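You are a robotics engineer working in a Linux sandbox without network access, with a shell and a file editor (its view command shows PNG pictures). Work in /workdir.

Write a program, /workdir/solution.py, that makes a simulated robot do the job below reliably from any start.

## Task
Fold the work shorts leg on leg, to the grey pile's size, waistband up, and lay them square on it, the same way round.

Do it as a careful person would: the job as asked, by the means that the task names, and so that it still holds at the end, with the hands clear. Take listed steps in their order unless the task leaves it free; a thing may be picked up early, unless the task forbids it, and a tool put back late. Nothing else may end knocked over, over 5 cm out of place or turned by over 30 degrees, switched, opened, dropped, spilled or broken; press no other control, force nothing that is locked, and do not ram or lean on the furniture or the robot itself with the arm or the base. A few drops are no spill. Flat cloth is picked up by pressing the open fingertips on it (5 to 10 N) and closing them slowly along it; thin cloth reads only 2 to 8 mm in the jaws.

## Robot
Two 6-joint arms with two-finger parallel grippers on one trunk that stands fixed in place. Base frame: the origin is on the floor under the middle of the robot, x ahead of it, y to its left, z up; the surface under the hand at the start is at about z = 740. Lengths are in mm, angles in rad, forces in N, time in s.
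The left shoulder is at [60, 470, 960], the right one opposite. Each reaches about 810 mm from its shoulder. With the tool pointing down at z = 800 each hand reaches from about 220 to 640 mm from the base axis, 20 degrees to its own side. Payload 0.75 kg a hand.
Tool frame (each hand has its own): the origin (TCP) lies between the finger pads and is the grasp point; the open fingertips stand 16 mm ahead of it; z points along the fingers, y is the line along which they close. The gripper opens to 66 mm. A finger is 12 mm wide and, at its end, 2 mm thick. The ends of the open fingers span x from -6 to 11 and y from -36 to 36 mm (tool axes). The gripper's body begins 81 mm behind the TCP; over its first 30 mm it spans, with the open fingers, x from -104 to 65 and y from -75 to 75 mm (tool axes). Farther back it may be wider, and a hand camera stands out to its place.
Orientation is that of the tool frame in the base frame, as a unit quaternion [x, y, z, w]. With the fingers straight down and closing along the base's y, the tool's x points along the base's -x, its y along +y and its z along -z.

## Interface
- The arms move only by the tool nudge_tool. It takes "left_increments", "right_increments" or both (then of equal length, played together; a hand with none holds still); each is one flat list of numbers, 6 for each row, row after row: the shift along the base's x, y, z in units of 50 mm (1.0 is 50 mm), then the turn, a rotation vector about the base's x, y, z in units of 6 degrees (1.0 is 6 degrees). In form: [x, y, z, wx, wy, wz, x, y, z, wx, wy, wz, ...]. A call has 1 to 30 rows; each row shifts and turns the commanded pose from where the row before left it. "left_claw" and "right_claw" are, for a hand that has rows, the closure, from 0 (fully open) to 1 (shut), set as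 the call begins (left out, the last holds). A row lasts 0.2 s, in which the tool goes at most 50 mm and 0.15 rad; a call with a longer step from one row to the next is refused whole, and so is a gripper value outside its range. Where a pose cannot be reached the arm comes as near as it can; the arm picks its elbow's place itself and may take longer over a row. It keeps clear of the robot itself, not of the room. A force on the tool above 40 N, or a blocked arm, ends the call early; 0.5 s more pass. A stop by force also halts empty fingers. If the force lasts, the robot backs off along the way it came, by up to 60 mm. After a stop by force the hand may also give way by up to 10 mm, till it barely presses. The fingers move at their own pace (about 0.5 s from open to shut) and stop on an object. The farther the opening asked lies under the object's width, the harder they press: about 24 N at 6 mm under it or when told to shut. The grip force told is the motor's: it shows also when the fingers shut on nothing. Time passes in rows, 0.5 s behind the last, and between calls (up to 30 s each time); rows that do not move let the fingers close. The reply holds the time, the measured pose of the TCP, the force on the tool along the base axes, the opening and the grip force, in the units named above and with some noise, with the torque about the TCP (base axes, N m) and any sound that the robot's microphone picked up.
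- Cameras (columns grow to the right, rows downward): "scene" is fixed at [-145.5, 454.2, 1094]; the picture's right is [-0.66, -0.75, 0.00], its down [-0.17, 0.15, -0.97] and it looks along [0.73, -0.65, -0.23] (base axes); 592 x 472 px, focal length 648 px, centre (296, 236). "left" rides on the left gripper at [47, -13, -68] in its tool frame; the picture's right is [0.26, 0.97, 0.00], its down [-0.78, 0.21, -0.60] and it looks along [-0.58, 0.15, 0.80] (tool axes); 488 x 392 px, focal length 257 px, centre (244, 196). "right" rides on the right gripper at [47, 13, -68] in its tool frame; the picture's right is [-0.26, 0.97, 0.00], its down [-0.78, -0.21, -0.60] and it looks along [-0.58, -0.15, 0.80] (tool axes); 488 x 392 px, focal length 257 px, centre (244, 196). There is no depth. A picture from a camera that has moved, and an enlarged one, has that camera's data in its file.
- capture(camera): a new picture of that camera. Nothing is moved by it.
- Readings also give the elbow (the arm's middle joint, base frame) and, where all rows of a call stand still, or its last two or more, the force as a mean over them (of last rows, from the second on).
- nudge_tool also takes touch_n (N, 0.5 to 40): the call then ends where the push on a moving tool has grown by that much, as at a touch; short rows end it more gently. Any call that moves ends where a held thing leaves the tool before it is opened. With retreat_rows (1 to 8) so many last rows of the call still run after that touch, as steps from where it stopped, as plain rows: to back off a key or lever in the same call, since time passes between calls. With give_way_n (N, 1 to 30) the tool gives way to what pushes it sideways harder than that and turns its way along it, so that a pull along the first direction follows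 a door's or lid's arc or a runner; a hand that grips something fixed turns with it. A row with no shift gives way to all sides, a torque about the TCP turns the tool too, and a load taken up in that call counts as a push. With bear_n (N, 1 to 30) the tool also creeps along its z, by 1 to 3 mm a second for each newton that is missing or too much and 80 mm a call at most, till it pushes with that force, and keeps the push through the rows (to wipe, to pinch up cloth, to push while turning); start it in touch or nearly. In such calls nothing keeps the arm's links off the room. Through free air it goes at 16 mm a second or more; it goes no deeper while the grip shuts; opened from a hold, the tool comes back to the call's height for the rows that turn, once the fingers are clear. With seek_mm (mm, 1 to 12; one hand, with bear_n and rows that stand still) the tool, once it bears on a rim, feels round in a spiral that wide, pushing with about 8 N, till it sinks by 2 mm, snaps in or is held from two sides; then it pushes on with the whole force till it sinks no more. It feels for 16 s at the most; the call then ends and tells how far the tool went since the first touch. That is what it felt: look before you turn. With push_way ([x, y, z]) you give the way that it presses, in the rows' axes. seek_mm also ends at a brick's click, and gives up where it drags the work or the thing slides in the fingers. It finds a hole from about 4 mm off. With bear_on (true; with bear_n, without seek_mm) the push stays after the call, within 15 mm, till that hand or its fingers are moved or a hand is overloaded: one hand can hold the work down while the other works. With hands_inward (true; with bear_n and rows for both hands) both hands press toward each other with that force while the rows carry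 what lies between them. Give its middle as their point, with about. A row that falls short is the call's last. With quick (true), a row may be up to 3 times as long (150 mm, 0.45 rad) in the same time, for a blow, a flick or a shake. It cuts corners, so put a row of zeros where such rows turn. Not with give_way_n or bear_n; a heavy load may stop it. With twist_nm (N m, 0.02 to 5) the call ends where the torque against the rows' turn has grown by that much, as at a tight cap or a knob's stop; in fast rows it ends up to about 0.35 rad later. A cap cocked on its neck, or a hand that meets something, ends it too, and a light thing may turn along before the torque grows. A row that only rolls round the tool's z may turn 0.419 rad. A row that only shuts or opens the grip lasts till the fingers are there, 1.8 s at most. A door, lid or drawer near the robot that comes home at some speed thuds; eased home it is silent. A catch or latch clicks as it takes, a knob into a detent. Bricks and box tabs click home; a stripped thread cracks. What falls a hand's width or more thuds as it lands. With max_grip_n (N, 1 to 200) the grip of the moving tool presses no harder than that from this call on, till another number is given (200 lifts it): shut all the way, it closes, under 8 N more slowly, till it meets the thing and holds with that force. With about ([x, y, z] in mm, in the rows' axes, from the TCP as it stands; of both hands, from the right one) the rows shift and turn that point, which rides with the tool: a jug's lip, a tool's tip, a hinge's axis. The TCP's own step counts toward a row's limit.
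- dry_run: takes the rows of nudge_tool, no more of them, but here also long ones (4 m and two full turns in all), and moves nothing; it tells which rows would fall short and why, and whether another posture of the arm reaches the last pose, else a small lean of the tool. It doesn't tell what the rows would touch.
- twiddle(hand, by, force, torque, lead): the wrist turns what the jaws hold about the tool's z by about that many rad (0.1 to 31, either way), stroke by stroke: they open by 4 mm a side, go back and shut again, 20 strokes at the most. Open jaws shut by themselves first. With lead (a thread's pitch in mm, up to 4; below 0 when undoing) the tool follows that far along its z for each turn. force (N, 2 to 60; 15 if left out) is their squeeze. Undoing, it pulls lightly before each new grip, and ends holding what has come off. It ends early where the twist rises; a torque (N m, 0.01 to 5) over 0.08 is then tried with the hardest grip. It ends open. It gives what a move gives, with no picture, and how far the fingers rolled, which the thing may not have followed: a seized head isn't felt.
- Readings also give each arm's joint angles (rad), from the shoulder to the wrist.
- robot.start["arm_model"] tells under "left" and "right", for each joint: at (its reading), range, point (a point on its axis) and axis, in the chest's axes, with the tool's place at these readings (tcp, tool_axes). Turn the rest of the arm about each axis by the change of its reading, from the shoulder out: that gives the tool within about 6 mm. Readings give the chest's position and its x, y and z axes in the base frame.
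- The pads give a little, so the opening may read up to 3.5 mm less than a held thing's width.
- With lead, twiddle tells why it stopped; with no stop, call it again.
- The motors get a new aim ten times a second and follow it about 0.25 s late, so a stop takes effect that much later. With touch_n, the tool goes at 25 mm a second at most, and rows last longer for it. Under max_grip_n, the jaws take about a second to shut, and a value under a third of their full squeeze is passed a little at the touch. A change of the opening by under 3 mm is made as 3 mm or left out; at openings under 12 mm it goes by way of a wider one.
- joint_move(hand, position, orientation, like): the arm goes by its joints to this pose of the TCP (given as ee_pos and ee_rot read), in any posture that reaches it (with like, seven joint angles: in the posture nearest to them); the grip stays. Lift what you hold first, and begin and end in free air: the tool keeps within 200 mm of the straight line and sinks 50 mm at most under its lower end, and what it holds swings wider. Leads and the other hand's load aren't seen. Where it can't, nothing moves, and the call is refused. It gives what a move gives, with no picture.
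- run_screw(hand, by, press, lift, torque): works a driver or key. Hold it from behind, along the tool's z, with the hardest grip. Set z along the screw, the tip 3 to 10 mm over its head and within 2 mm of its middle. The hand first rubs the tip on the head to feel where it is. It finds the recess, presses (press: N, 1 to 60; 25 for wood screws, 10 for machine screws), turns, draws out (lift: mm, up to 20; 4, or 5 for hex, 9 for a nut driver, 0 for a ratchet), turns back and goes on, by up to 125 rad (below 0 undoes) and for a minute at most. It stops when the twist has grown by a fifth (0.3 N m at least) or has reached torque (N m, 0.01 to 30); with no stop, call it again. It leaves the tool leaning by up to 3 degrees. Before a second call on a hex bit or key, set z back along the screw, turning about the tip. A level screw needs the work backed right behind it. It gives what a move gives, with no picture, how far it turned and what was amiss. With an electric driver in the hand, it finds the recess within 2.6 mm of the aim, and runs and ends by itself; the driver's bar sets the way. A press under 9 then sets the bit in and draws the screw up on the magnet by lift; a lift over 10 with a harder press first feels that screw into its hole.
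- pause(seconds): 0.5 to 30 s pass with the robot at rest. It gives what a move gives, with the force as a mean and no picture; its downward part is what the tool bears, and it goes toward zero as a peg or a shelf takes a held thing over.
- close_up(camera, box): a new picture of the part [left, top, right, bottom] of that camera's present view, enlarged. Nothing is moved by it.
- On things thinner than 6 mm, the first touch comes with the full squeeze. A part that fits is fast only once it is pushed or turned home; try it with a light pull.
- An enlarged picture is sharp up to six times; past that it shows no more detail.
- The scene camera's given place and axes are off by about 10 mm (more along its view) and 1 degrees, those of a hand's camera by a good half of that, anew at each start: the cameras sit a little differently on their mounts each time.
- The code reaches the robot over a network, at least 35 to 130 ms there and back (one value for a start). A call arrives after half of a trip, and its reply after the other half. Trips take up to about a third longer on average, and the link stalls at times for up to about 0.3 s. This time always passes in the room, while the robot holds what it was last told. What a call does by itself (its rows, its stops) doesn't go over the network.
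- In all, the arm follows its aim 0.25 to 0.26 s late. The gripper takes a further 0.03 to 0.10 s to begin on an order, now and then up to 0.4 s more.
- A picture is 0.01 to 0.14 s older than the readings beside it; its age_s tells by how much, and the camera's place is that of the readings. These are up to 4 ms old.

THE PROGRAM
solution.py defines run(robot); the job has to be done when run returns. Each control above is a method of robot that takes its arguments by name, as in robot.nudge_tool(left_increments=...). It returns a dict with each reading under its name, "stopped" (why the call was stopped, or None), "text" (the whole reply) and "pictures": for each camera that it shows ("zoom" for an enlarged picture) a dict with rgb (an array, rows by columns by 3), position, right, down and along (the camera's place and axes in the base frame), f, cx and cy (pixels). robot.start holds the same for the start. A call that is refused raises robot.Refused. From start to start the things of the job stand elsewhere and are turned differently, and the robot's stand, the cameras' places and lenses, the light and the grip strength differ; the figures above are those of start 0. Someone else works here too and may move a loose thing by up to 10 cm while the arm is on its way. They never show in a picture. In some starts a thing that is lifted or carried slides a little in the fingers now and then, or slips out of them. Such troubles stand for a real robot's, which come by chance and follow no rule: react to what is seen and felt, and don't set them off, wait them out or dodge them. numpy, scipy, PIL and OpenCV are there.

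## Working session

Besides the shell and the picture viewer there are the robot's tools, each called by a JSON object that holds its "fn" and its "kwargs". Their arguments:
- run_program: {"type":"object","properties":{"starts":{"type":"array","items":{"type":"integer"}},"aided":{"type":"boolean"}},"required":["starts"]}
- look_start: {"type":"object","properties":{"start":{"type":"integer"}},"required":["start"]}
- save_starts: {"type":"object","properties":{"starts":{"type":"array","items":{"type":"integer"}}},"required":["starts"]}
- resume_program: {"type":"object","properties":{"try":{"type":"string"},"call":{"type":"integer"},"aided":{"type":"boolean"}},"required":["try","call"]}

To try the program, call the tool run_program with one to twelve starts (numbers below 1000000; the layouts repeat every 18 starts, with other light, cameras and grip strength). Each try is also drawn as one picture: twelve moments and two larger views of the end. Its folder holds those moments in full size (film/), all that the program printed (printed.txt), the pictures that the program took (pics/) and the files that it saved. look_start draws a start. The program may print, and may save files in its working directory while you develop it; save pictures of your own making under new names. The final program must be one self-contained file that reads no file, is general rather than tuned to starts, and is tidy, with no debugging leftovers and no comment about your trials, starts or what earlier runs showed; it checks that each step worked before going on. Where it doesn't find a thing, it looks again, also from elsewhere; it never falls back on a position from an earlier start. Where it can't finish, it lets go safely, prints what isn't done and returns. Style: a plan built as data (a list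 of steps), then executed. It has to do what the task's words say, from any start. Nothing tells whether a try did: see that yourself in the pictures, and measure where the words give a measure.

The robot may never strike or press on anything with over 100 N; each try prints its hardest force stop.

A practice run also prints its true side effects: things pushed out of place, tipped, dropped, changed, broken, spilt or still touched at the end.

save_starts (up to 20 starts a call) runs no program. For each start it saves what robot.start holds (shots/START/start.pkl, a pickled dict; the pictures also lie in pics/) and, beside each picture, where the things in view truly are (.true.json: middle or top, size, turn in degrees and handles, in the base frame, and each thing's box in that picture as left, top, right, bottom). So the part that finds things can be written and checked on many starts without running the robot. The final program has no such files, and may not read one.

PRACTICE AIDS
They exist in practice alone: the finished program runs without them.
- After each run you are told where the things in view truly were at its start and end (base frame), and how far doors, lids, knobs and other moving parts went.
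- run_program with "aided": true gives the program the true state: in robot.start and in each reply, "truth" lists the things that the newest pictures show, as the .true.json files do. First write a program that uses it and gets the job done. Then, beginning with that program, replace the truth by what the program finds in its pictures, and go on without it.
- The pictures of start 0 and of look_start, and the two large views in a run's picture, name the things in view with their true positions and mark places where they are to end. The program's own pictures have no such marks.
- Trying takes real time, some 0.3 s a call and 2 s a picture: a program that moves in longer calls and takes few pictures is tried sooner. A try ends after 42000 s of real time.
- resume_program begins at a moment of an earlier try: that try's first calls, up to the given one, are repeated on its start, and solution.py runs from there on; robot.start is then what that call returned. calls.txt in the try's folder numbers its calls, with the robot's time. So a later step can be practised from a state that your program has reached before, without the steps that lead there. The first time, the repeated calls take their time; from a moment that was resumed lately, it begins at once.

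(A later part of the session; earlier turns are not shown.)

```bash
cd /workdir; ls; ls runs | tail -30; wc -l dev/sol.py dev/hooks.py; cat tmp/mk.sh
```

```text
dev
pics
runs
shots
solution.py
start0
tmp
033_start31
034_start34
035_start28
036_start36
036_start37
036_start38
036_start39
036_start40
036_start42
036_start43
036_start44
036_start48
036_start50
036_start52
036_start53
037_start38
038_start42
039_start42
040_start54
040_start55
040_start56
040_start58
040_start59
040_start60
040_start62
040_start63
040_start66
040_start69
040_start70
040_start71
 1058 dev/sol.py
   83 dev/hooks.py
 1141 total
#!/bin/sh
cd /workdir; cat dev/sol.py dev/hooks.py $1 > solution.py
```

```bash
cd /workdir; sed -n 1,420p dev/sol.py
```

```text
"""Folds the work shorts leg on leg and stacks them, waistband up, on the grey pile.

The shorts are lifted by their middle line, so that the legs hang back to back, and laid down on
their side. They are then lifted by the second fold line and draped on the pile. That takes both
hands, and only the left one reaches the pile, so the pile is slid to the middle of the bench for
it and slid back afterwards.

Lengths are in mm and angles in degrees, joint angles in rad. A pose is (fingertip middle,
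rotation) in the base frame, corrected for the arm's own errors, which are measured first.
"""
from collections import namedtuple
from contextlib import suppress
from itertools import product

import cv2
import numpy as np
from scipy.optimize import least_squares
from scipy.sparse.csgraph import connected_components
from scipy.spatial import cKDTree
from scipy.spatial.transform import Rotation

LEFT, RIGHT = "left", "right"
HANDS = (LEFT, RIGHT)
SIDE = {LEFT: -1, RIGHT: 1}
OTHER = {LEFT: RIGHT, RIGHT: LEFT}
SHOULDER = {LEFT: np.array([60.0, 470, 960]), RIGHT: np.array([60.0, -470, 960])}
REST = {LEFT: (330, 470, 1000), RIGHT: (330, -400, 1000)}
UPPER_ARM, FOREARM, WRIST_TO_TCP, ELBOW_OFFSET = 305.9, 300.0, 200.0, 0.1974
TIP, UP = np.array([0.0, 0, 16]), np.array([0.0, 0, 1])
ROLL_STEP = 2.0
PRESS_DOWN = {"push_way": [0, 0, -1]}

BENCH, CLOTH, PILE_EDGE, PILE_TOP = 740.0, 744.0, 762.0, 772.0
LENGTH = 480.0          # hem to waistband
WAIST = 394.0           # along the waistband of the open shorts
FOLDED_LENGTH = 260.0   # waistband to the second fold
RIDGE = 407.0           # between the two grips on the middle line
LEG_GAP = 62.0          # between the legs, where they are pinched
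HALF_OPENING = 33.0

# Outlines, anticlockwise. The shorts' origin is the middle of the hem, with x toward the waistband.
RIGHT_HALF = [(189, 0), (186, -7), (176, -13), (140, -20), (60, -29), (0, -35), (0, -317), (100, -306),
              (170, -297), (188, -286), (210, -283), (240, -278), (280, -269), (320, -256), (360, -240),
              (400, -221), (435, -201), (450, -198), (480, -197)]
OPEN_OUTLINE = RIGHT_HALF + [(x, -y) for x, y in RIGHT_HALF[:0:-1]]
HALVED_OUTLINE = RIGHT_HALF + [(480, 0)]
PILE_OUTLINE = [(136, 151), (-128, 151), (-131, 100), (-135, 0), (-138, -112), (-125, -127), (-100, -139),
                (-50, -147), (0, -150), (51, -151), (52, -138), (66, -135), (67, -56), (85, -44),
                (110, -38), (137, -36)]
FOLDED_OUTLINE = [(131, 153), (-139, 149), (-138, -133), (-50, -141), (50, -148), (72, -135), (72, -60), (95, -46),
                  (135, -38), (131, 50)]

# Where the open fingers may stand in the left camera's picture; the right one is its mirror image.
FINGER_ZONES = [[(0, 82), (165, 88), (186, 150), (76, 392), (0, 392)],
                [(330, 134), (488, 198), (488, 392), (330, 392), (294, 195)]]
# Calibration views: camera place, the spot looked at, and the bearing of the picture's lower edge.
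SURVEY_VIEWS = {
    RIGHT: [((400, -60, 1150), (420, 0), 200), ((350, -250, 1050), (400, -150), 180),
            ((450, -130, 1020), (430, -130), -90), ((250, -60, 1030), (430, 0), 10),
            ((420, -120, 1150), (420, -100), 90)],
    LEFT: [((400, 250, 1150), (400, 200), 180), ((350, 150, 1050), (400, 150), -90),
           ((250, 130, 1030), (430, 60), -10), ((450, 150, 1020), (430, 130), 90),
           ((400, 100, 1120), (420, 0), 150)],
}
# Expected size of an arm's errors: six joint zeros, camera turn, camera shift, focal length in percent.
ERROR_SIZE = np.array([2.0] * 6 + [0.6] * 3 + [6.0] * 3 + [1.0])
# The pile's edges, by the way along y that it is pushed: slant, distance from the middle, range for the fingers.
Edge = namedtuple("Edge", "slant distance least most")
PUSHED_EDGE = {-1: Edge(0, 161, -55, 45), 1: Edge(-4, 153, -45, 20)}


class Unfinished(Exception):
    """A step did not work and cannot be put right."""


# ---------------------------------------------------------------- geometry

def unit(vector):
    return np.asarray(vector, float) / np.linalg.norm(vector)


def heading(angle):
    return np.array([np.cos(np.radians(angle)), np.sin(np.radians(angle)), 0.0])


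def bearing(vector):
    return np.degrees(np.arctan2(vector[1], vector[0]))


def wrapped(angle):
    return (angle + 180) % 360 - 180


def at_height(point, z):
    return np.array([point[0], point[1], z], float)


def level_distance(a, b):
    return np.hypot(a[0] - b[0], a[1] - b[1])


def turned(points, angle):
    """Plane points turned about the origin."""
    c, s, _ = heading(angle)
    return np.asarray(points, float) @ np.array([[c, s], [-s, c]])


class Frame:
    """A place and a turn on the bench."""

    def __init__(self, x, y, angle):
        self.origin, self.angle = np.array([x, y], float), angle
        self.ahead, self.left = heading(angle), heading(angle + 90)

    @classmethod
    def through(cls, local, point, angle):
        """The frame with this turn in which `point` has the coordinates `local`."""
        return cls(*(np.asarray(point)[:2] - turned(local, angle)), angle)

    def at(self, x, y, z=CLOTH):
        return at_height(self.to_base([x, y]), z)

    def to_base(self, points):
        return self.origin + turned(points, self.angle)

    def to_local(self, points):
        return turned(np.asarray(points)[..., :2] - self.origin, -self.angle)


# ---------------------------------------------------------------- arm model

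def leaned(rotation, lean, toward):
    """The rotation tipped so that the fingers point by `lean` toward a bearing."""
    return Rotation.from_rotvec(np.radians(lean) * heading(toward - 90)) * rotation


def fingers_down(yaw, lean=0):
    """Jaws level and closing across the bearing `yaw`, fingers pointing by `lean` along it."""
    return leaned(Rotation.from_euler("z", yaw, degrees=True) * Rotation.from_quat([0, 1, 0, 0]), lean, yaw)


def solve_joints(hand, tip, rotation):
    """The six joint angles for a pose, and the distance from the shoulder to the wrist."""
    tool = rotation.as_matrix()
    wrist = tip - (WRIST_TO_TCP + TIP[2]) * tool[:, 2] - SHOULDER[hand]
    stretch = np.linalg.norm(wrist)
    d = np.clip(stretch, 50, UPPER_ARM + FOREARM - 0.01)
    waist, rise = np.arctan2(wrist[1], wrist[0]), np.arcsin(wrist[2] / stretch)
    upper = rise + np.arccos((UPPER_ARM ** 2 + d * d - FOREARM ** 2) / (2 * UPPER_ARM * d))
    fore = rise - np.arccos((FOREARM ** 2 + d * d - UPPER_ARM ** 2) / (2 * FOREARM * d))
    shoulder = np.pi / 2 - upper - ELBOW_OFFSET
    m = Rotation.from_euler("ZY", [waist, -fore]).as_matrix().T @ np.c_[tool[:, 2], tool[:, 1], -tool[:, 0]]
    return np.array([waist, shoulder, np.pi / 2 - fore - shoulder, np.arctan2(m[1, 0], -m[2, 0]),
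                     np.arccos(np.clip(m[0, 0], -1, 1)), np.arctan2(m[0, 1], m[0, 2])]), stretch


def joint_axes(hand, q):
    """Direction and a point of each joint's axis."""
    waist = Rotation.from_euler("z", q[0])
    upper = np.pi / 2 - q[1] - ELBOW_OFFSET
    elbow = SHOULDER[hand] + UPPER_ARM * waist.apply([np.cos(upper), 0, np.sin(upper)])
    fore = waist * Rotation.from_euler("YX", [q[1] + q[2] - np.pi / 2, q[3]])
    across, along = waist.apply([0, 1, 0]), fore.apply([1, 0, 0])
    wrist = elbow + FOREARM * along
    directions = [(0, 0, 1), across, across, along, fore.apply([0, 1, 0]),
                  fore.apply([np.cos(q[4]), 0, -np.sin(q[4])])]
    return np.array(directions), np.array([SHOULDER[hand], SHOULDER[hand], elbow, wrist, wrist, wrist])


def joint_shift(axes, offsets):
    """The turn and shift that the tool undergoes when the joints move on by these angles."""
    turn, shift = np.eye(3), np.zeros(3)
    steps = Rotation.from_rotvec(axes[0] * np.radians(offsets)[:, None]).as_matrix()
    for step, point in zip(steps[::-1], axes[1][::-1]):
        turn, shift = step @ turn, step @ (shift - point) + point
    return turn, shift


def read_joints(hand, reply):
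    j, side = reply[hand + "_joint angles"], SIDE[hand]
    return np.array([side * j[0], j[1], j[3], side * j[4], j[5], side * j[6]])


def reachable(hand, tip, rotation, stretch_limit=582):
    q, stretch = solve_joints(hand, tip, rotation)
    return (stretch < stretch_limit and -1.7 < q[1] < 1.17 and 0.1 < q[2] < 2.95
            and abs(q[3]) < 2.9 and 0.2 < q[4] < 2.08 and abs(q[5]) < 2.95)


def hands_gap(one, other):
    """Roughly the room between two grippers at these poses."""
    balls = np.array([[0, 0, -20, 40], [-50, 0, -112, 70], [25, 0, -100, 75], [0, 0, -200, 50]])
    first, second = (tip + rotation.apply(balls[:, :3]) for tip, rotation in (one, other))
    return (np.linalg.norm(first[:, None] - second, axis=2) - balls[:, 3] - balls[:, 3:]).min()


def stretched(hand, tip, rotation):
    """The pose, leaned away from the shoulder no more than is needed to reach it."""
    tip = np.asarray(tip, float)
    for lean in range(0, 80, 2):
        candidate = leaned(rotation, lean, bearing(tip - SHOULDER[hand]))
        q, stretch = solve_joints(hand, tip, candidate)
        if stretch < 584 and q[4] < 2.05:
            break
    return tip, candidate


def level_grip(hand, point, yaw, leans=range(0, 50, 2), skews=(0,)):
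    """The rotation with level jaws that reaches a point on the bench, as near the first lean and skew as can be."""
    options = sorted(product(leans, skews), key=lambda o: abs(o[0] - leans[0]) + 0.7 * abs(o[1]))
    for lean, skew in options:
        if reachable(hand, at_height(point, BENCH), fingers_down(yaw + skew, lean), 586):
            return fingers_down(yaw + skew, lean)
    return None


def carrying(hand, tip, yaw, least_lean, least_roll):
    """A pose for holding the fold line across the bearing `yaw`, leaned along that line as little as can be."""
    options = sorted(product(range(int(least_lean), 70, 2), np.arange(least_roll, 40, 2)), key=lambda o: o[0] + 0.3 * o[1])
    for lean, roll in options:
        rotation = leaned(fingers_down(yaw + 90 * SIDE[hand], lean), roll, yaw)
        if solve_joints(hand, tip, rotation)[1] < 584:
            return tip, rotation
    return None


def camera_mount(hand):
    """The camera's place from the fingertips, and its right, down and along, in tool axes."""
    side = SIDE[hand]
    along = unit([-0.577, -0.15 * side, 0.802])
    down = unit(np.cross(along, [-0.26 * side, 0.966, 0]))
    return np.array([47, 13 * side, -68]) - TIP, np.c_[np.cross(down, along), down, along]


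def camera_pose(hand, place, spot, spin):
    """The pose from which the camera at `place` looks at a spot on the bench."""
    offset, mount = camera_mount(hand)
    along = unit(at_height(spot, CLOTH) - place)
    right = unit(np.cross(heading(spin), along))
    rotation = Rotation.from_matrix(np.c_[right, np.cross(along, right), along] @ mount.T)
    return np.asarray(place) - rotation.apply(offset), rotation


# ---------------------------------------------------------------- pictures

def finger_mask(hand):
    mask = cv2.fillPoly(np.zeros((392, 488), "u1"), [np.array(zone) for zone in FINGER_ZONES], 1) > 0
    return mask if hand == LEFT else mask[:, ::-1]


def colour_masks(hand, rgb):
    """Wood, green cloth and grey cloth, told apart by their hue relative to the wood's."""
    logs = np.log(cv2.GaussianBlur(rgb.astype("f4"), (0, 0), 1.0) + 2)
    red, blue, light = logs[..., 0] - logs[..., 1], logs[..., 2] - logs[..., 1], logs[..., 1]
    tan = (red > 0.07) & (red < 0.45) & (blue < -0.12) & (light > np.percentile(light, 55))
    if tan.sum() < 300:
        wood = 0.19, -0.42, np.percentile(light, 95)
    else:
        tan &= red > np.percentile(red[tan], 85) - 0.07
        wood = [np.median(channel[tan]) for channel in (red, blue, light)]
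    red, blue, light = red - wood[0], blue - wood[1], light - wood[2]
    zones = finger_mask(hand)
    fingers = cv2.dilate((zones & ((light < -1.15) | (blue > 0.23))).astype("u1"), np.ones((5, 5), "u1")) > 0
    masks = {"wood": (red > -0.11) & (red < 0.2) & (blue < 0.2) & (light > -2.2) & ~fingers,
             "green": ((red <= -0.11) & (red > -0.45) & (blue < 0.23) & (blue + red < 0.03)
                       & (light > -2.3) & ~fingers),
             "grey": (red < -0.08) & (red > -0.42) & (blue > 0.25) & (light > -1.6) & ~zones}
    return {name: cv2.morphologyEx(mask.astype("u1"), cv2.MORPH_OPEN, np.ones((3, 3), "u1"))
            for name, mask in masks.items()}


def border_pixels(inside, outside):
    """Pixels where one mask borders on another, with their outward normals."""
    _, labels, stats, _ = cv2.connectedComponentsWithStats(inside)
    inside = inside * (stats[:, 4] > 400)[labels].astype("u1")
    rows, columns = np.nonzero(inside > cv2.erode(inside, cv2.getStructuringElement(cv2.MORPH_CROSS, (3, 3))))
    smooth = cv2.GaussianBlur(inside.astype("f4"), (0, 0), 2.5)
    normals = -np.c_[cv2.Sobel(smooth, -1, 1, 0)[rows, columns], cv2.Sobel(smooth, -1, 0, 1)[rows, columns]]
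    normals /= np.linalg.norm(normals, axis=1, keepdims=True) + 1e-9
    pixels, keep = np.c_[columns, rows].astype(float), np.ones(len(rows), bool)
    for mask, step in ((outside, 3), (outside, 6), (inside, -3), (inside, -6)):
        probes = np.rint(pixels + normals * step).astype(int) + 6
        keep &= np.pad(mask, 6)[probes[:, 1], probes[:, 0]] > 0
    return (pixels + 0.5 + 0.45 * normals)[keep], normals[keep]


def fingertip_pixels(views):
    """The corner of each fingertip, from the dark shape that stays put in all of a hand's pictures."""
    mirror = views[0].hand == RIGHT
    light = np.max([cv2.GaussianBlur(view.rgb[..., 1].astype("f4"), (0, 0), 0.8) for view in views], 0)
    light = light[:, ::-1] if mirror else light
    dark = light < (np.median(light[200:300, 20:80]) + np.median(light[60:180, 200:290])) / 2
    labels = cv2.connectedComponents(cv2.morphologyEx(dark.astype("u1"), cv2.MORPH_OPEN, np.ones((3, 3), "u1")))[1]
    corners = []
    for (left, top, right, bottom), way in (((90, 60, 220, 230), (0.7, -0.7)), ((280, 100, 400, 260), (-0.25, -0.97))):
        window = labels[top:bottom, left:right]
        rows, columns = np.nonzero(window == np.bincount(window[window > 0], minlength=1).argmax())
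        pixels = np.c_[columns + left, rows + top] + 0.5
        reach = pixels @ way
        corners.append(pixels[reach > reach.max() - 1].mean(0) + 2 * np.array(way))
    return np.array([(488 - u if mirror else u, v) for u, v in corners])


class View:
    """A picture of a hand's camera, with the arm's readings at that moment."""

    def __init__(self, hand, picture, reply):
        self.hand, self.rgb, self.focal = hand, picture["rgb"], picture["f"]
        self.centre = np.array([picture["cx"], picture["cy"]])
        self.place = np.array(picture["position"], float)
        self.axes = np.c_[picture["right"], picture["down"], picture["along"]]
        self.tool = Rotation.from_quat(reply[hand + "_ee_rot"]).as_matrix()
        self.joints = joint_axes(hand, read_joints(hand, reply))
        self.masks = colour_masks(hand, self.rgb)

    def border(self, shape):
        return border_pixels(self.masks[shape.colour], sum(self.masks[name] for name in shape.ground))

    def on_plane(self, pixels, z, errors):
        """Where the pixels lie in a level plane, given the arm's errors."""
        turn, shift = joint_shift(self.joints, errors[:6])
        place = turn @ (self.place + self.tool @ errors[9:12]) + shift
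        axes = turn @ Rotation.from_rotvec(self.tool @ np.radians(errors[6:9])).as_matrix() @ self.axes
        rays = np.c_[(pixels - self.centre) * (1 + errors[12] / 100) / self.focal, np.ones(len(pixels))] @ axes.T
        return place[:2] + rays[:, :2] * ((z - place[2]) / np.minimum(rays[:, 2:], -0.05))

    def edge(self, border, z, errors):
        """A border as points and outward normals in a level plane."""
        pixels, normals = border
        points = self.on_plane(pixels, z, errors)
        tangents = self.on_plane(pixels + normals[:, ::-1] * [1, -1], z, errors) - points
        return points, turned(tangents / np.linalg.norm(tangents, axis=1, keepdims=True), -90)

    def fingertip_misfit(self, corners, errors):
        """How far the fingertips show from where the camera's errors would put them, in pixels."""
        offset, mount = camera_mount(self.hand)
        tips = np.array([[5.5, -HALF_OPENING * SIDE[self.hand] * s, 0] for s in (-1, 1)])
        rays = (tips - offset - errors[9:12]) @ Rotation.from_rotvec(np.radians(errors[6:9])).as_matrix() @ mount
        return (self.centre + self.focal * rays[:, :2] / rays[:, 2:] / (1 + errors[12] / 100) - corners).ravel()


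class Shape:
    """A known outline that can be fitted to edges seen on the bench."""

    def __init__(self, corners, colour, z, ground=("wood",)):
        self.colour, self.z, self.ground = colour, z, ground
        corners = np.array(corners, float)
        points, normals = [], []
        for a, b in zip(corners, np.roll(corners, -1, 0)):
            count = max(1, round(np.linalg.norm(b - a) / 2))
            points += list(np.linspace(a, b, count, endpoint=False))
            normals += [turned(unit(b - a), -90)] * count
        self.points, self.normals = np.array(points), np.array(normals)
        self.tree = cKDTree(np.c_[self.points, 25 * self.normals])

    def match(self, frame, points, normals, gate):
        """For each edge point the outline point that it belongs to, and whether it lies within the gate."""
        local, facing = frame.to_local(points), turned(normals, -frame.angle)
        index = self.tree.query(np.c_[local, 25 * facing])[1]
        near = np.linalg.norm(local - self.points[index], axis=1) < gate
        return index, near & ((facing * self.normals[index]).sum(1) > 0.7)

    def gaps(self, frame, points, index):
        return ((frame.to_local(points) - self.points[index]) * self.normals[index]).sum(1)

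    def search(self, points, normals, angles):
        """A rough frame: each pair of like-facing edge and outline points votes for a place."""
        thin = max(1, len(points) // 250)
        points, normals, best = points[::thin], normals[::thin], (-1, None)
        for angle in angles:
            seen, known = np.nonzero(normals @ turned(self.normals[::3], angle).T > 0.96)
            places = points[seen] - turned(self.points[::3], angle)[known]
            votes, xs, ys = np.histogram2d(*places.T, bins=(np.arange(0, 900, 8), np.arange(-600, 900, 8)))
            votes = cv2.GaussianBlur(votes, (0, 0), 0.8)
            i, j = np.unravel_index(votes.argmax(), votes.shape)
            if votes[i, j] > best[0]:
                best = votes[i, j], Frame(xs[i] + 4, ys[j] + 4, angle)
        return best[1]

    def fit(self, points, normals, angles):
        """The best frame, and the share of the outline that the edges bear out."""
        if len(points) < 60:
            return None, 0.0
        frame = self.search(points, normals, angles)
        for gate in (35, 25, 18, 14):
            index, near = self.match(frame, points, normals, gate)
            if near.sum() < 40:
                return None, 0.0
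            frame = Frame(*least_squares(lambda x: self.gaps(Frame(*x), points[near], index[near]),
                                         [*frame.origin, frame.angle], loss="soft_l1", f_scale=2).x)
        seen = cKDTree(frame.to_local(points[near])).query(self.points)[0] < 14
        pinned = np.linalg.eigvalsh(self.normals[seen].T @ self.normals[seen])[0] > 25
        return frame, seen.mean() * pinned


OPEN_SHORTS = Shape(OPEN_OUTLINE, "green", CLOTH)
HALVED_SHORTS = Shape(HALVED_OUTLINE, "green", CLOTH + 2)
PILE = Shape(PILE_OUTLINE, "grey", PILE_EDGE)
FOLDED_SHORTS = Shape(FOLDED_OUTLINE, "green", PILE_TOP + 16, ("wood", "grey"))


def calibrate(views):
    """Both arms' errors and the open shorts' frame that best explain all the views, and how well each agrees."""
    borders = [tuple(part[::3] for part in view.border(OPEN_SHORTS)) for view in views]
    own = {hand: [view for view in views if view.hand == hand] for hand in HANDS}
    tips = {hand: fingertip_pixels(own[hand]) for hand in HANDS}

    def unpack(x):
        return {LEFT: x[:13], RIGHT: x[13:26]}, Frame(*x[26:])

    def misfit(x, matches):
        errors, frame = unpack(x)
        parts = [OPEN_SHORTS.gaps(frame, view.on_plane(pixels[near], CLOTH, errors[view.hand]), index[near]) / 5
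                 for view, (pixels, _), (index, near) in zip(views, borders, matches)]
        parts += [own[hand][0].fingertip_misfit(tips[hand], errors[hand]) / 4 for hand in HANDS]
        return np.concatenate(parts + [errors[hand] / ERROR_SIZE for hand in HANDS])

    edges = [view.edge(border, CLOTH, np.zeros(13)) for view, border in zip(views, borders)]
    frames = [OPEN_SHORTS.fit(*edge, range(-24, 25, 3))[0] for edge in edges]
    if any(frame is None for frame in frames):
```

```bash
cd /workdir; sed -n 420,760p dev/sol.py
```

```text
    if any(frame is None for frame in frames):
        return None, None, [0.0]
    x = np.r_[np.zeros(26), np.median([[*frame.origin, frame.angle] for frame in frames], 0)]
    for gate in (20, 20, 12, 8):
        matches = [OPEN_SHORTS.match(frame, *edge, gate) for frame, edge in zip(frames, edges)]
        x = least_squares(misfit, x, loss="soft_l1", args=(matches,), max_nfev=12).x
        errors, frame = unpack(x)
        edges = [view.edge(border, CLOTH, errors[view.hand]) for view, border in zip(views, borders)]
        frames = [frame] * len(views)
    return errors, frame, [OPEN_SHORTS.match(frame, *edge, 8)[1].mean() for edge in edges]


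def waistband_middle(points, normals, hem):
    """The frame at the middle of the waistband's edge, pointing away from the lifted hem; None if unclear."""
    far = points[np.linalg.norm(points - hem[:2], axis=1) > 150]
    if len(far) < 100:
        return None
    frame = Frame(*hem[:2], bearing(far.mean(0) - hem[:2]))
    for _ in range(2):
        local, facing = frame.to_local(points), turned(normals, -frame.angle)
        band = local[(facing[:, 0] > 0.45) & (local[:, 0] > 100) & (local[:, 0] < 520) & (abs(local[:, 1]) < 260)]
        if len(band) < 80:
            return None
        labels = connected_components(np.linalg.norm(band[:, None] - band, axis=2) < 10)[1]
        band = band[labels == np.bincount(labels).argmax()]
        band = band[np.argsort(band[:, 1])]
        if len(band) < 80:
            return None
        line = frame.to_base([band[0], *(part.mean(0) for part in np.array_split(band, 20)), band[-1]])
        run = np.r_[0, np.cumsum(np.linalg.norm(np.diff(line, axis=0), axis=1))]
        right, middle, left = np.transpose([np.interp(run[-1] / 2 + np.array([-90, 0, 90]), run, axis) for axis in line.T])
        frame = Frame(*hem[:2], bearing(left - right) - 90)
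    return Frame(*middle, frame.angle) if abs(run[-1] - WAIST) < 30 else None


# ---------------------------------------------------------------- moving and looking

class Arms:
    """Moves the hands and takes pictures, allowing for the arms' errors."""

    def __init__(self, robot):
        self.robot, self.reply = robot, robot.start
        self.errors = {hand: np.zeros(13) for hand in HANDS}

    def read_pose(self, hand):
        rotation = Rotation.from_quat(self.reply[hand + "_ee_rot"])
        return np.array(self.reply[hand + "_ee_pos"], float), rotation

    def pose(self, hand):
        tcp, rotation = self.read_pose(hand)
        turn, shift = joint_shift(joint_axes(hand, read_joints(hand, self.reply)), self.errors[hand][:6])
        return turn @ (tcp + rotation.apply(TIP)) + shift, Rotation.from_matrix(turn) * rotation

    def tip(self, hand):
        return self.pose(hand)[0]

    def width(self, hand):
        return self.reply[hand + "_width"]

    def pressing(self, hand):
        return self.reply[hand + "_wrist_force"][2] > 9

    def as_read(self, hand, tip, rotation):
        """The TCP and rotation that the arm reads when it truly has this pose."""
        axes = joint_axes(hand, solve_joints(hand, tip, rotation)[0])
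        turn, shift = joint_shift(axes, -self.errors[hand][:6])
        return turn @ (tip - rotation.apply(TIP)) + shift, Rotation.from_matrix(turn) * rotation

    def play(self, rows, claw=None, **options):
        """Plays the rows of each hand; False if they were cut short."""
        for first in range(0, len(next(iter(rows.values()))), 30):
            call = {hand + "_increments": np.ravel(rows[hand][first:first + 30]).tolist() for hand in rows}
            if claw is not None:
                call.update({hand + "_claw": claw for hand in rows})
            self.reply = self.robot.nudge_tool(**call, **options)
            if self.reply["stopped"] or "out of reach" in self.reply["text"]:
                return False
        return True

    def hold(self, hands, count, **options):
        return self.play({hand: np.zeros((count, 6)) for hand in hands}, **options)

    def move(self, stations, step=40, wait=0, **options):
        """Moves the hands together through stations, each of which gives a pose for every moving hand."""
        now = {hand: self.read_pose(hand) for hand in stations[0]}
        rows = {hand: [] for hand in now}
        for station in stations:
            goal = {hand: self.as_read(hand, *station[hand]) for hand in now}
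            legs = {hand: (goal[hand][0] - now[hand][0], (goal[hand][1] * now[hand][1].inv()).as_rotvec())
                    for hand in now}
            count = 1 + int(max(max(np.linalg.norm(shift) / step, np.linalg.norm(turn) / 0.12)
                                for shift, turn in legs.values()))
            for hand, (shift, turn) in legs.items():
                rows[hand] += [np.r_[shift / 50, np.degrees(turn) / 6] / count] * count
            now = goal
        return self.play({hand: rows[hand] + [np.zeros(6)] * wait for hand in rows}, **options)

    def settle(self, station, tolerance=3.0):
        """Works off the sag and friction that keep the hands from their poses."""
        for _ in range(4):
            off = {hand: pose for hand, pose in station.items()
                   if np.linalg.norm(pose[0] - self.tip(hand)) > tolerance
                   or np.degrees((pose[1] * self.pose(hand)[1].inv()).magnitude()) > 0.4 * tolerance}
            if not off or any(map(self.pressing, off)) or not self.move([off], step=20):
                return

    def swing(self, hand, tip, rotation):
        """Takes an empty hand to a pose by its joints."""
        tcp, read = self.as_read(hand, np.asarray(tip, float), rotation)
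        q, side = solve_joints(hand, tcp + read.apply(TIP), read)[0], SIDE[hand]
        like = [side * q[0], q[1], 0, q[2], side * q[3], q[4], side * q[5]]
        self.reply = self.robot.joint_move(hand=hand, position=tcp.tolist(), orientation=read.as_quat().tolist(),
                                           like=[float(angle) for angle in like])

    def rest(self, hand):
        if self.tip(hand)[2] < 840:
            self.lift([hand], 100)
        self.swing(hand, REST[hand], fingers_down(0))

    def snap(self, hand):
        reply = self.robot.capture(camera=hand)
        return View(hand, reply["pictures"][hand], {**self.reply, **reply})

    def edges(self, hand, shape):
        """The edges of the shape's colour in a new picture, as points and normals at the shape's height."""
        view = self.snap(hand)
        return view.edge(view.border(shape), shape.z, self.errors[hand])

    def clutter(self, hand):
        """Bench points that a new picture shows covered by something other than the shorts."""
        view = self.snap(hand)
        other = (view.masks["wood"] + view.masks["green"] + finger_mask(hand) == 0).astype("u1")
        rows, columns = np.nonzero(cv2.morphologyEx(other, cv2.MORPH_OPEN, np.ones((7, 7), "u1"))[::3, ::3])
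        return view.on_plane(3 * np.c_[columns, rows] + 0.5, BENCH, self.errors[hand])

    def aim(self, hand, points, height=1140, elsewhere=False):
        """Takes the camera where the most of these bench points show past the fingers."""
        middle = (points.min(0) + points.max(0)) / 2
        offset, mount = camera_mount(hand)
        hidden, joints, here = finger_mask(hand), read_joints(hand, self.reply), self.tip(hand)
        toward, other = bearing(SHOULDER[hand][:2] - middle), self.pose(OTHER[hand])
        options = []
        places = [(0, 0), (60, 0), (120, 0), (200, 0), (130, -40), (130, 40), (220, -35), (220, 35)]
        for (back, aside), drop, spin in product(places, (0, 50), range(-180, 180, 15)):
            place = at_height(middle, height - drop) + back * heading(toward + aside)
            tip, rotation = camera_pose(hand, place, middle, spin)
            if not reachable(hand, tip, rotation) or tip[0] < 260 or hands_gap((tip, rotation), other) < 40:
                continue
            if elsewhere and np.linalg.norm(tip - here) < 50:
                continue
            rays = (np.c_[points, np.full(len(points), CLOTH)] - tip - rotation.apply(offset)) @ rotation.as_matrix() @ mount
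            u, v = (np.array([244, 196]) + 257 * rays[:, :2] / rays[:, 2:]).T.astype(int)
            shown = (abs(u - 244) < 225) & (abs(v - 196) < 178) & ~hidden[v.clip(0, 391), u.clip(0, 487)]
            cost = 0.0007 * back + 0.012 * abs(solve_joints(hand, tip, rotation)[0] - joints).sum() - shown.mean()
            options.append((cost, tip, rotation))
        for _, tip, rotation in sorted(options, key=lambda option: option[0])[:12]:
            with suppress(self.robot.Refused):
                return self.swing(hand, tip, rotation)
        raise Unfinished("the camera cannot be brought over the work")

    def locate(self, hand, shape, guess, views=2, spread=24):
        """Finds a shape near a guessed frame. Returns its frame and the edges seen."""
        points, normals, unseen = np.zeros((0, 2)), np.zeros((0, 2)), np.ones(len(shape.points), bool)
        for count in range(1, views + 3):
            outline = guess.to_base(shape.points)
            self.aim(hand, np.r_[outline[::20], outline[unseen][::2]], elsewhere=count > 1)
            seen = self.edges(hand, shape)
            points, normals = np.r_[points, seen[0]], np.r_[normals, seen[1]]
            frame, share = shape.fit(points, normals, guess.angle + np.arange(-spread, spread + 1, 3))
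            if share > 0.8 or share > 0.45 and count >= views:
                return frame, (points, normals)
            if share > 0.25:
                guess = frame
            if len(points):
                unseen = cKDTree(points).query(guess.to_base(shape.points))[0] > 15
        raise Unfinished(f"the {shape.colour} shorts cannot be made out")

    def lower(self, station, claw=0.0, clearance=12):
        """Brings the hands down to just over their poses; False if they do not get there."""
        near = {hand: (tip + [0, 0, clearance], rotation) for hand, (tip, rotation) in station.items()}
        try:
            for hand, (tip, rotation) in near.items():
                self.swing(hand, *stretched(hand, tip + [0, 0, 95], rotation))
        except self.robot.Refused:
            return False
        self.move([{hand: stretched(hand, tip + [0, 0, 35], rotation) for hand, (tip, rotation) in near.items()}],
                  claw=claw)
        self.move([near], step=20)
        self.settle(near)
        return all(self.tip(hand)[2] < near[hand][0][2] + 6 for hand in near)

    def tipping(self, hand):
        """The moment that a load on one finger alone puts on the tool."""
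        axis = np.cross(self.pose(hand)[1].apply([0, 1, 0]), UP)
        return axis * (axis @ self.reply[hand + "_moment"])

    def press(self, hands, force):
        """Presses the fingertips down, and rolls each hand until both of its fingers bear."""
        unloaded = {hand: self.tipping(hand) for hand in hands}
        self.hold(hands, 13, bear_n=force, **PRESS_DOWN)
        for _ in range(3):
            share = {hand: (self.tipping(hand) - unloaded[hand]) / (force * HALF_OPENING / 1000) for hand in hands}
            if all(np.linalg.norm(share[hand]) < 0.4 for hand in hands):
                break
            self.play({hand: np.outer([1, 1, 0, 0], np.r_[0, 0, 0, share[hand].clip(-1, 1) * ROLL_STEP / 12])
                       for hand in hands}, bear_n=force, **PRESS_DOWN)

    def pinch(self, hands, force):
        """Presses the fingertips on the cloth and closes them slowly along it."""
        self.press(hands, force)
        self.hold(hands, 4, bear_n=force, claw=1, max_grip_n=19, **PRESS_DOWN)
        self.tighten(hands)

    def pick_up(self, hands):
        self.lift(hands, 45)
        self.tighten(hands)

    def tighten(self, hands):
        """Shuts the jaws anew, since their force fades as the cloth between them gives."""
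        for limit in (18, 200):
            self.hold(hands, 1, claw=1, max_grip_n=limit)

    def shift(self, ways, step=20, **options):
        """Moves each hand through offsets from where it stands."""
        poses = {hand: self.pose(hand) for hand in ways}
        self.move([{hand: stretched(hand, poses[hand][0] + offset, poses[hand][1]) for hand, offset in zip(ways, offsets)}
                   for offsets in zip(*ways.values())], step=step, **options)

    def lift(self, hands, height):
        """Raises the hands; after pressing, the first move is partly spent on easing the press."""
        goal = {hand: stretched(hand, self.tip(hand) + [0, 0, height], self.pose(hand)[1]) for hand in hands}
        self.move([goal], step=20)
        if any(self.tip(hand)[2] < goal[hand][0][2] - 0.4 * height for hand in hands):
            self.move([goal], step=20)

    def slide(self, hand, paths, force, away=0):
        """Presses the open fingertips down, draws them along paths of poses and lifts them off."""
        self.hold([hand], 9, bear_n=force, **PRESS_DOWN)
        start = self.tip(hand)
        for path in paths:
            stations = [{hand: (at_height(tip, start[2]), rotation)} for tip, rotation in path]
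            for _ in range(5):
                self.move(stations, step=12, wait=2, bear_n=force, **PRESS_DOWN)
                stations, lag = stations[-1:], at_height(path[-1][0] - self.tip(hand), 0)
                if np.linalg.norm(lag) < 7:
                    break
        slid, back = self.tip(hand) - start, -lag.clip(-25, 25) + away
        self.shift({hand: [back + [0, 0, 2 * force], back + [0, 0, 2 * force + 110]]}, step=25)
        return slid


def push_path(start, goal, count=8):
    """The frames of the pushed edge along which the pile, sliding square to it, gets from start to goal.

    Each comes with the offset along that edge at which the push has to act to turn the pile as needed.
    """
    chord = goal.origin - start.origin
    sign = int(np.sign(chord[1]))
    slant = PUSHED_EDGE[sign].slant
    first, last = (heading(frame.angle + slant + 90)[:2] * sign * np.linalg.norm(chord) for frame in (start, goal))
    square, cube = 3 * chord - 2 * first - last, first + last - 2 * chord
    frames, offsets = [], []
    for s in np.linspace(0, 1, count + 1):
        speed, bend = first + 2 * square * s + 3 * cube * s * s, 2 * square + 6 * cube * s
        frames.append(Frame(*(start.origin + first * s + square * s * s + cube * s ** 3), bearing(speed * sign) - 90))
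        offsets.append(sign * (speed[0] * bend[1] - speed[1] * bend[0]) / np.linalg.norm(speed) ** 3 * 140 ** 2)
    return frames, np.array(offsets)


def best_goal(pile, goals):
    """Of frames that each come with a cost, the one for which that and the strain of the push are least."""
    def cost(goal):
        strain = abs(push_path(pile, goal[0])[1]).max()
        return goal[1] + 0.5 * strain + max(0, strain - 40)
    return min(goals, key=cost)[0]


def berths(angle):
    """Places where the right hand can load the pile, each with a cost that grows with its turn from `angle`."""
    places = []
    for turn, shift in product(range(-18, 11, 2), range(-12, 25, 4)):
        x = Frame.through((-108, -87), (294 + shift, 0), turn).origin[0]
        ahead, aside = turned((140, -87), turn) + [x, 0] - SHOULDER[RIGHT][:2]
        y = np.sqrt(720 ** 2 - ahead ** 2) - aside
        if y > 132:
            places.append((Frame(x, y, turn), 1.5 * abs(shift) + abs(turn - angle)))
    return places


def clearance(shorts, pile):
    """How far the pile stays from the halved shorts' seam."""
    return shorts.to_local(pile.to_base(PILE.points))[:, 1].min()


# ---------------------------------------------------------------- the job

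HEM_FORCE, NECK_FORCE, FOLD_FORCE, TOW_FORCE = 18, 16, 18, 9
LAY_ANGLE, PARK_ANGLE, OVERSHOOT = 42.0, 29.0, 24.0
# The hands' ways in laying leg on leg: distance still to go, and height over the bench.
SIDE_LAY = {RIGHT: [(338, 308), (328, 258), (245, 212), (115, 125), (24, 40), (0, 14)],
            LEFT: [(235, 250), (225, 205), (158, 163), (81, 91), (18, 34), (0, 14)]}
SEAM_DEPTH, EDGE_DEPTH = 36.0, 40.0
LAY_ROLL, LAY_HEIGHT = 18.0, 18.0
PICK_LEAN = 38
SEAM_AT, WAIST_AT = 153.0, 128.0
LAY_PATH = [(215, 20, 38), (152, 42, 44), (136, 4, 20), (80, 0, 5), (25, 0, 0)]


class Job:
    """The steps of the job, and what has been found out so far."""

    def __init__(self, robot):
        self.arms = Arms(robot)
        self.shorts = self.pile = self.home = self.berth = self.junction = None
        self.grips, self.skews = {}, {}

    def survey(self):
        """Looks at the open shorts from many sides, which gives their place and the arms' errors."""
        arms = self.arms
        for _ in range(3):
            views = []
            arms.rest(LEFT)
            for hand in (RIGHT, LEFT):
                for place, spot, spin in SURVEY_VIEWS[hand]:
                    poses = (camera_pose(hand, place, spot, spin + change) for change in sorted(range(-90, 91, 10), key=abs))
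                    arms.swing(hand, *next(pose for pose in poses if reachable(hand, *pose, 590)))
                    views.append(arms.snap(hand))
                if hand == RIGHT:
                    arms.rest(RIGHT)
            errors, self.shorts, agreement = calibrate(views)
            if min(agreement) > 0.4:
                arms.errors = errors
                return
        raise Unfinished("the open shorts were not found")

    def find_pile(self):
        """Finds the pile beside the shorts and chooses the berth where both hands can load it."""
        self.pile = self.arms.locate(LEFT, PILE, Frame(*self.shorts.to_base([210, 490]), 0))[0]
        self.home = self.pile
        self.berth = best_goal(self.pile, berths(0))
```

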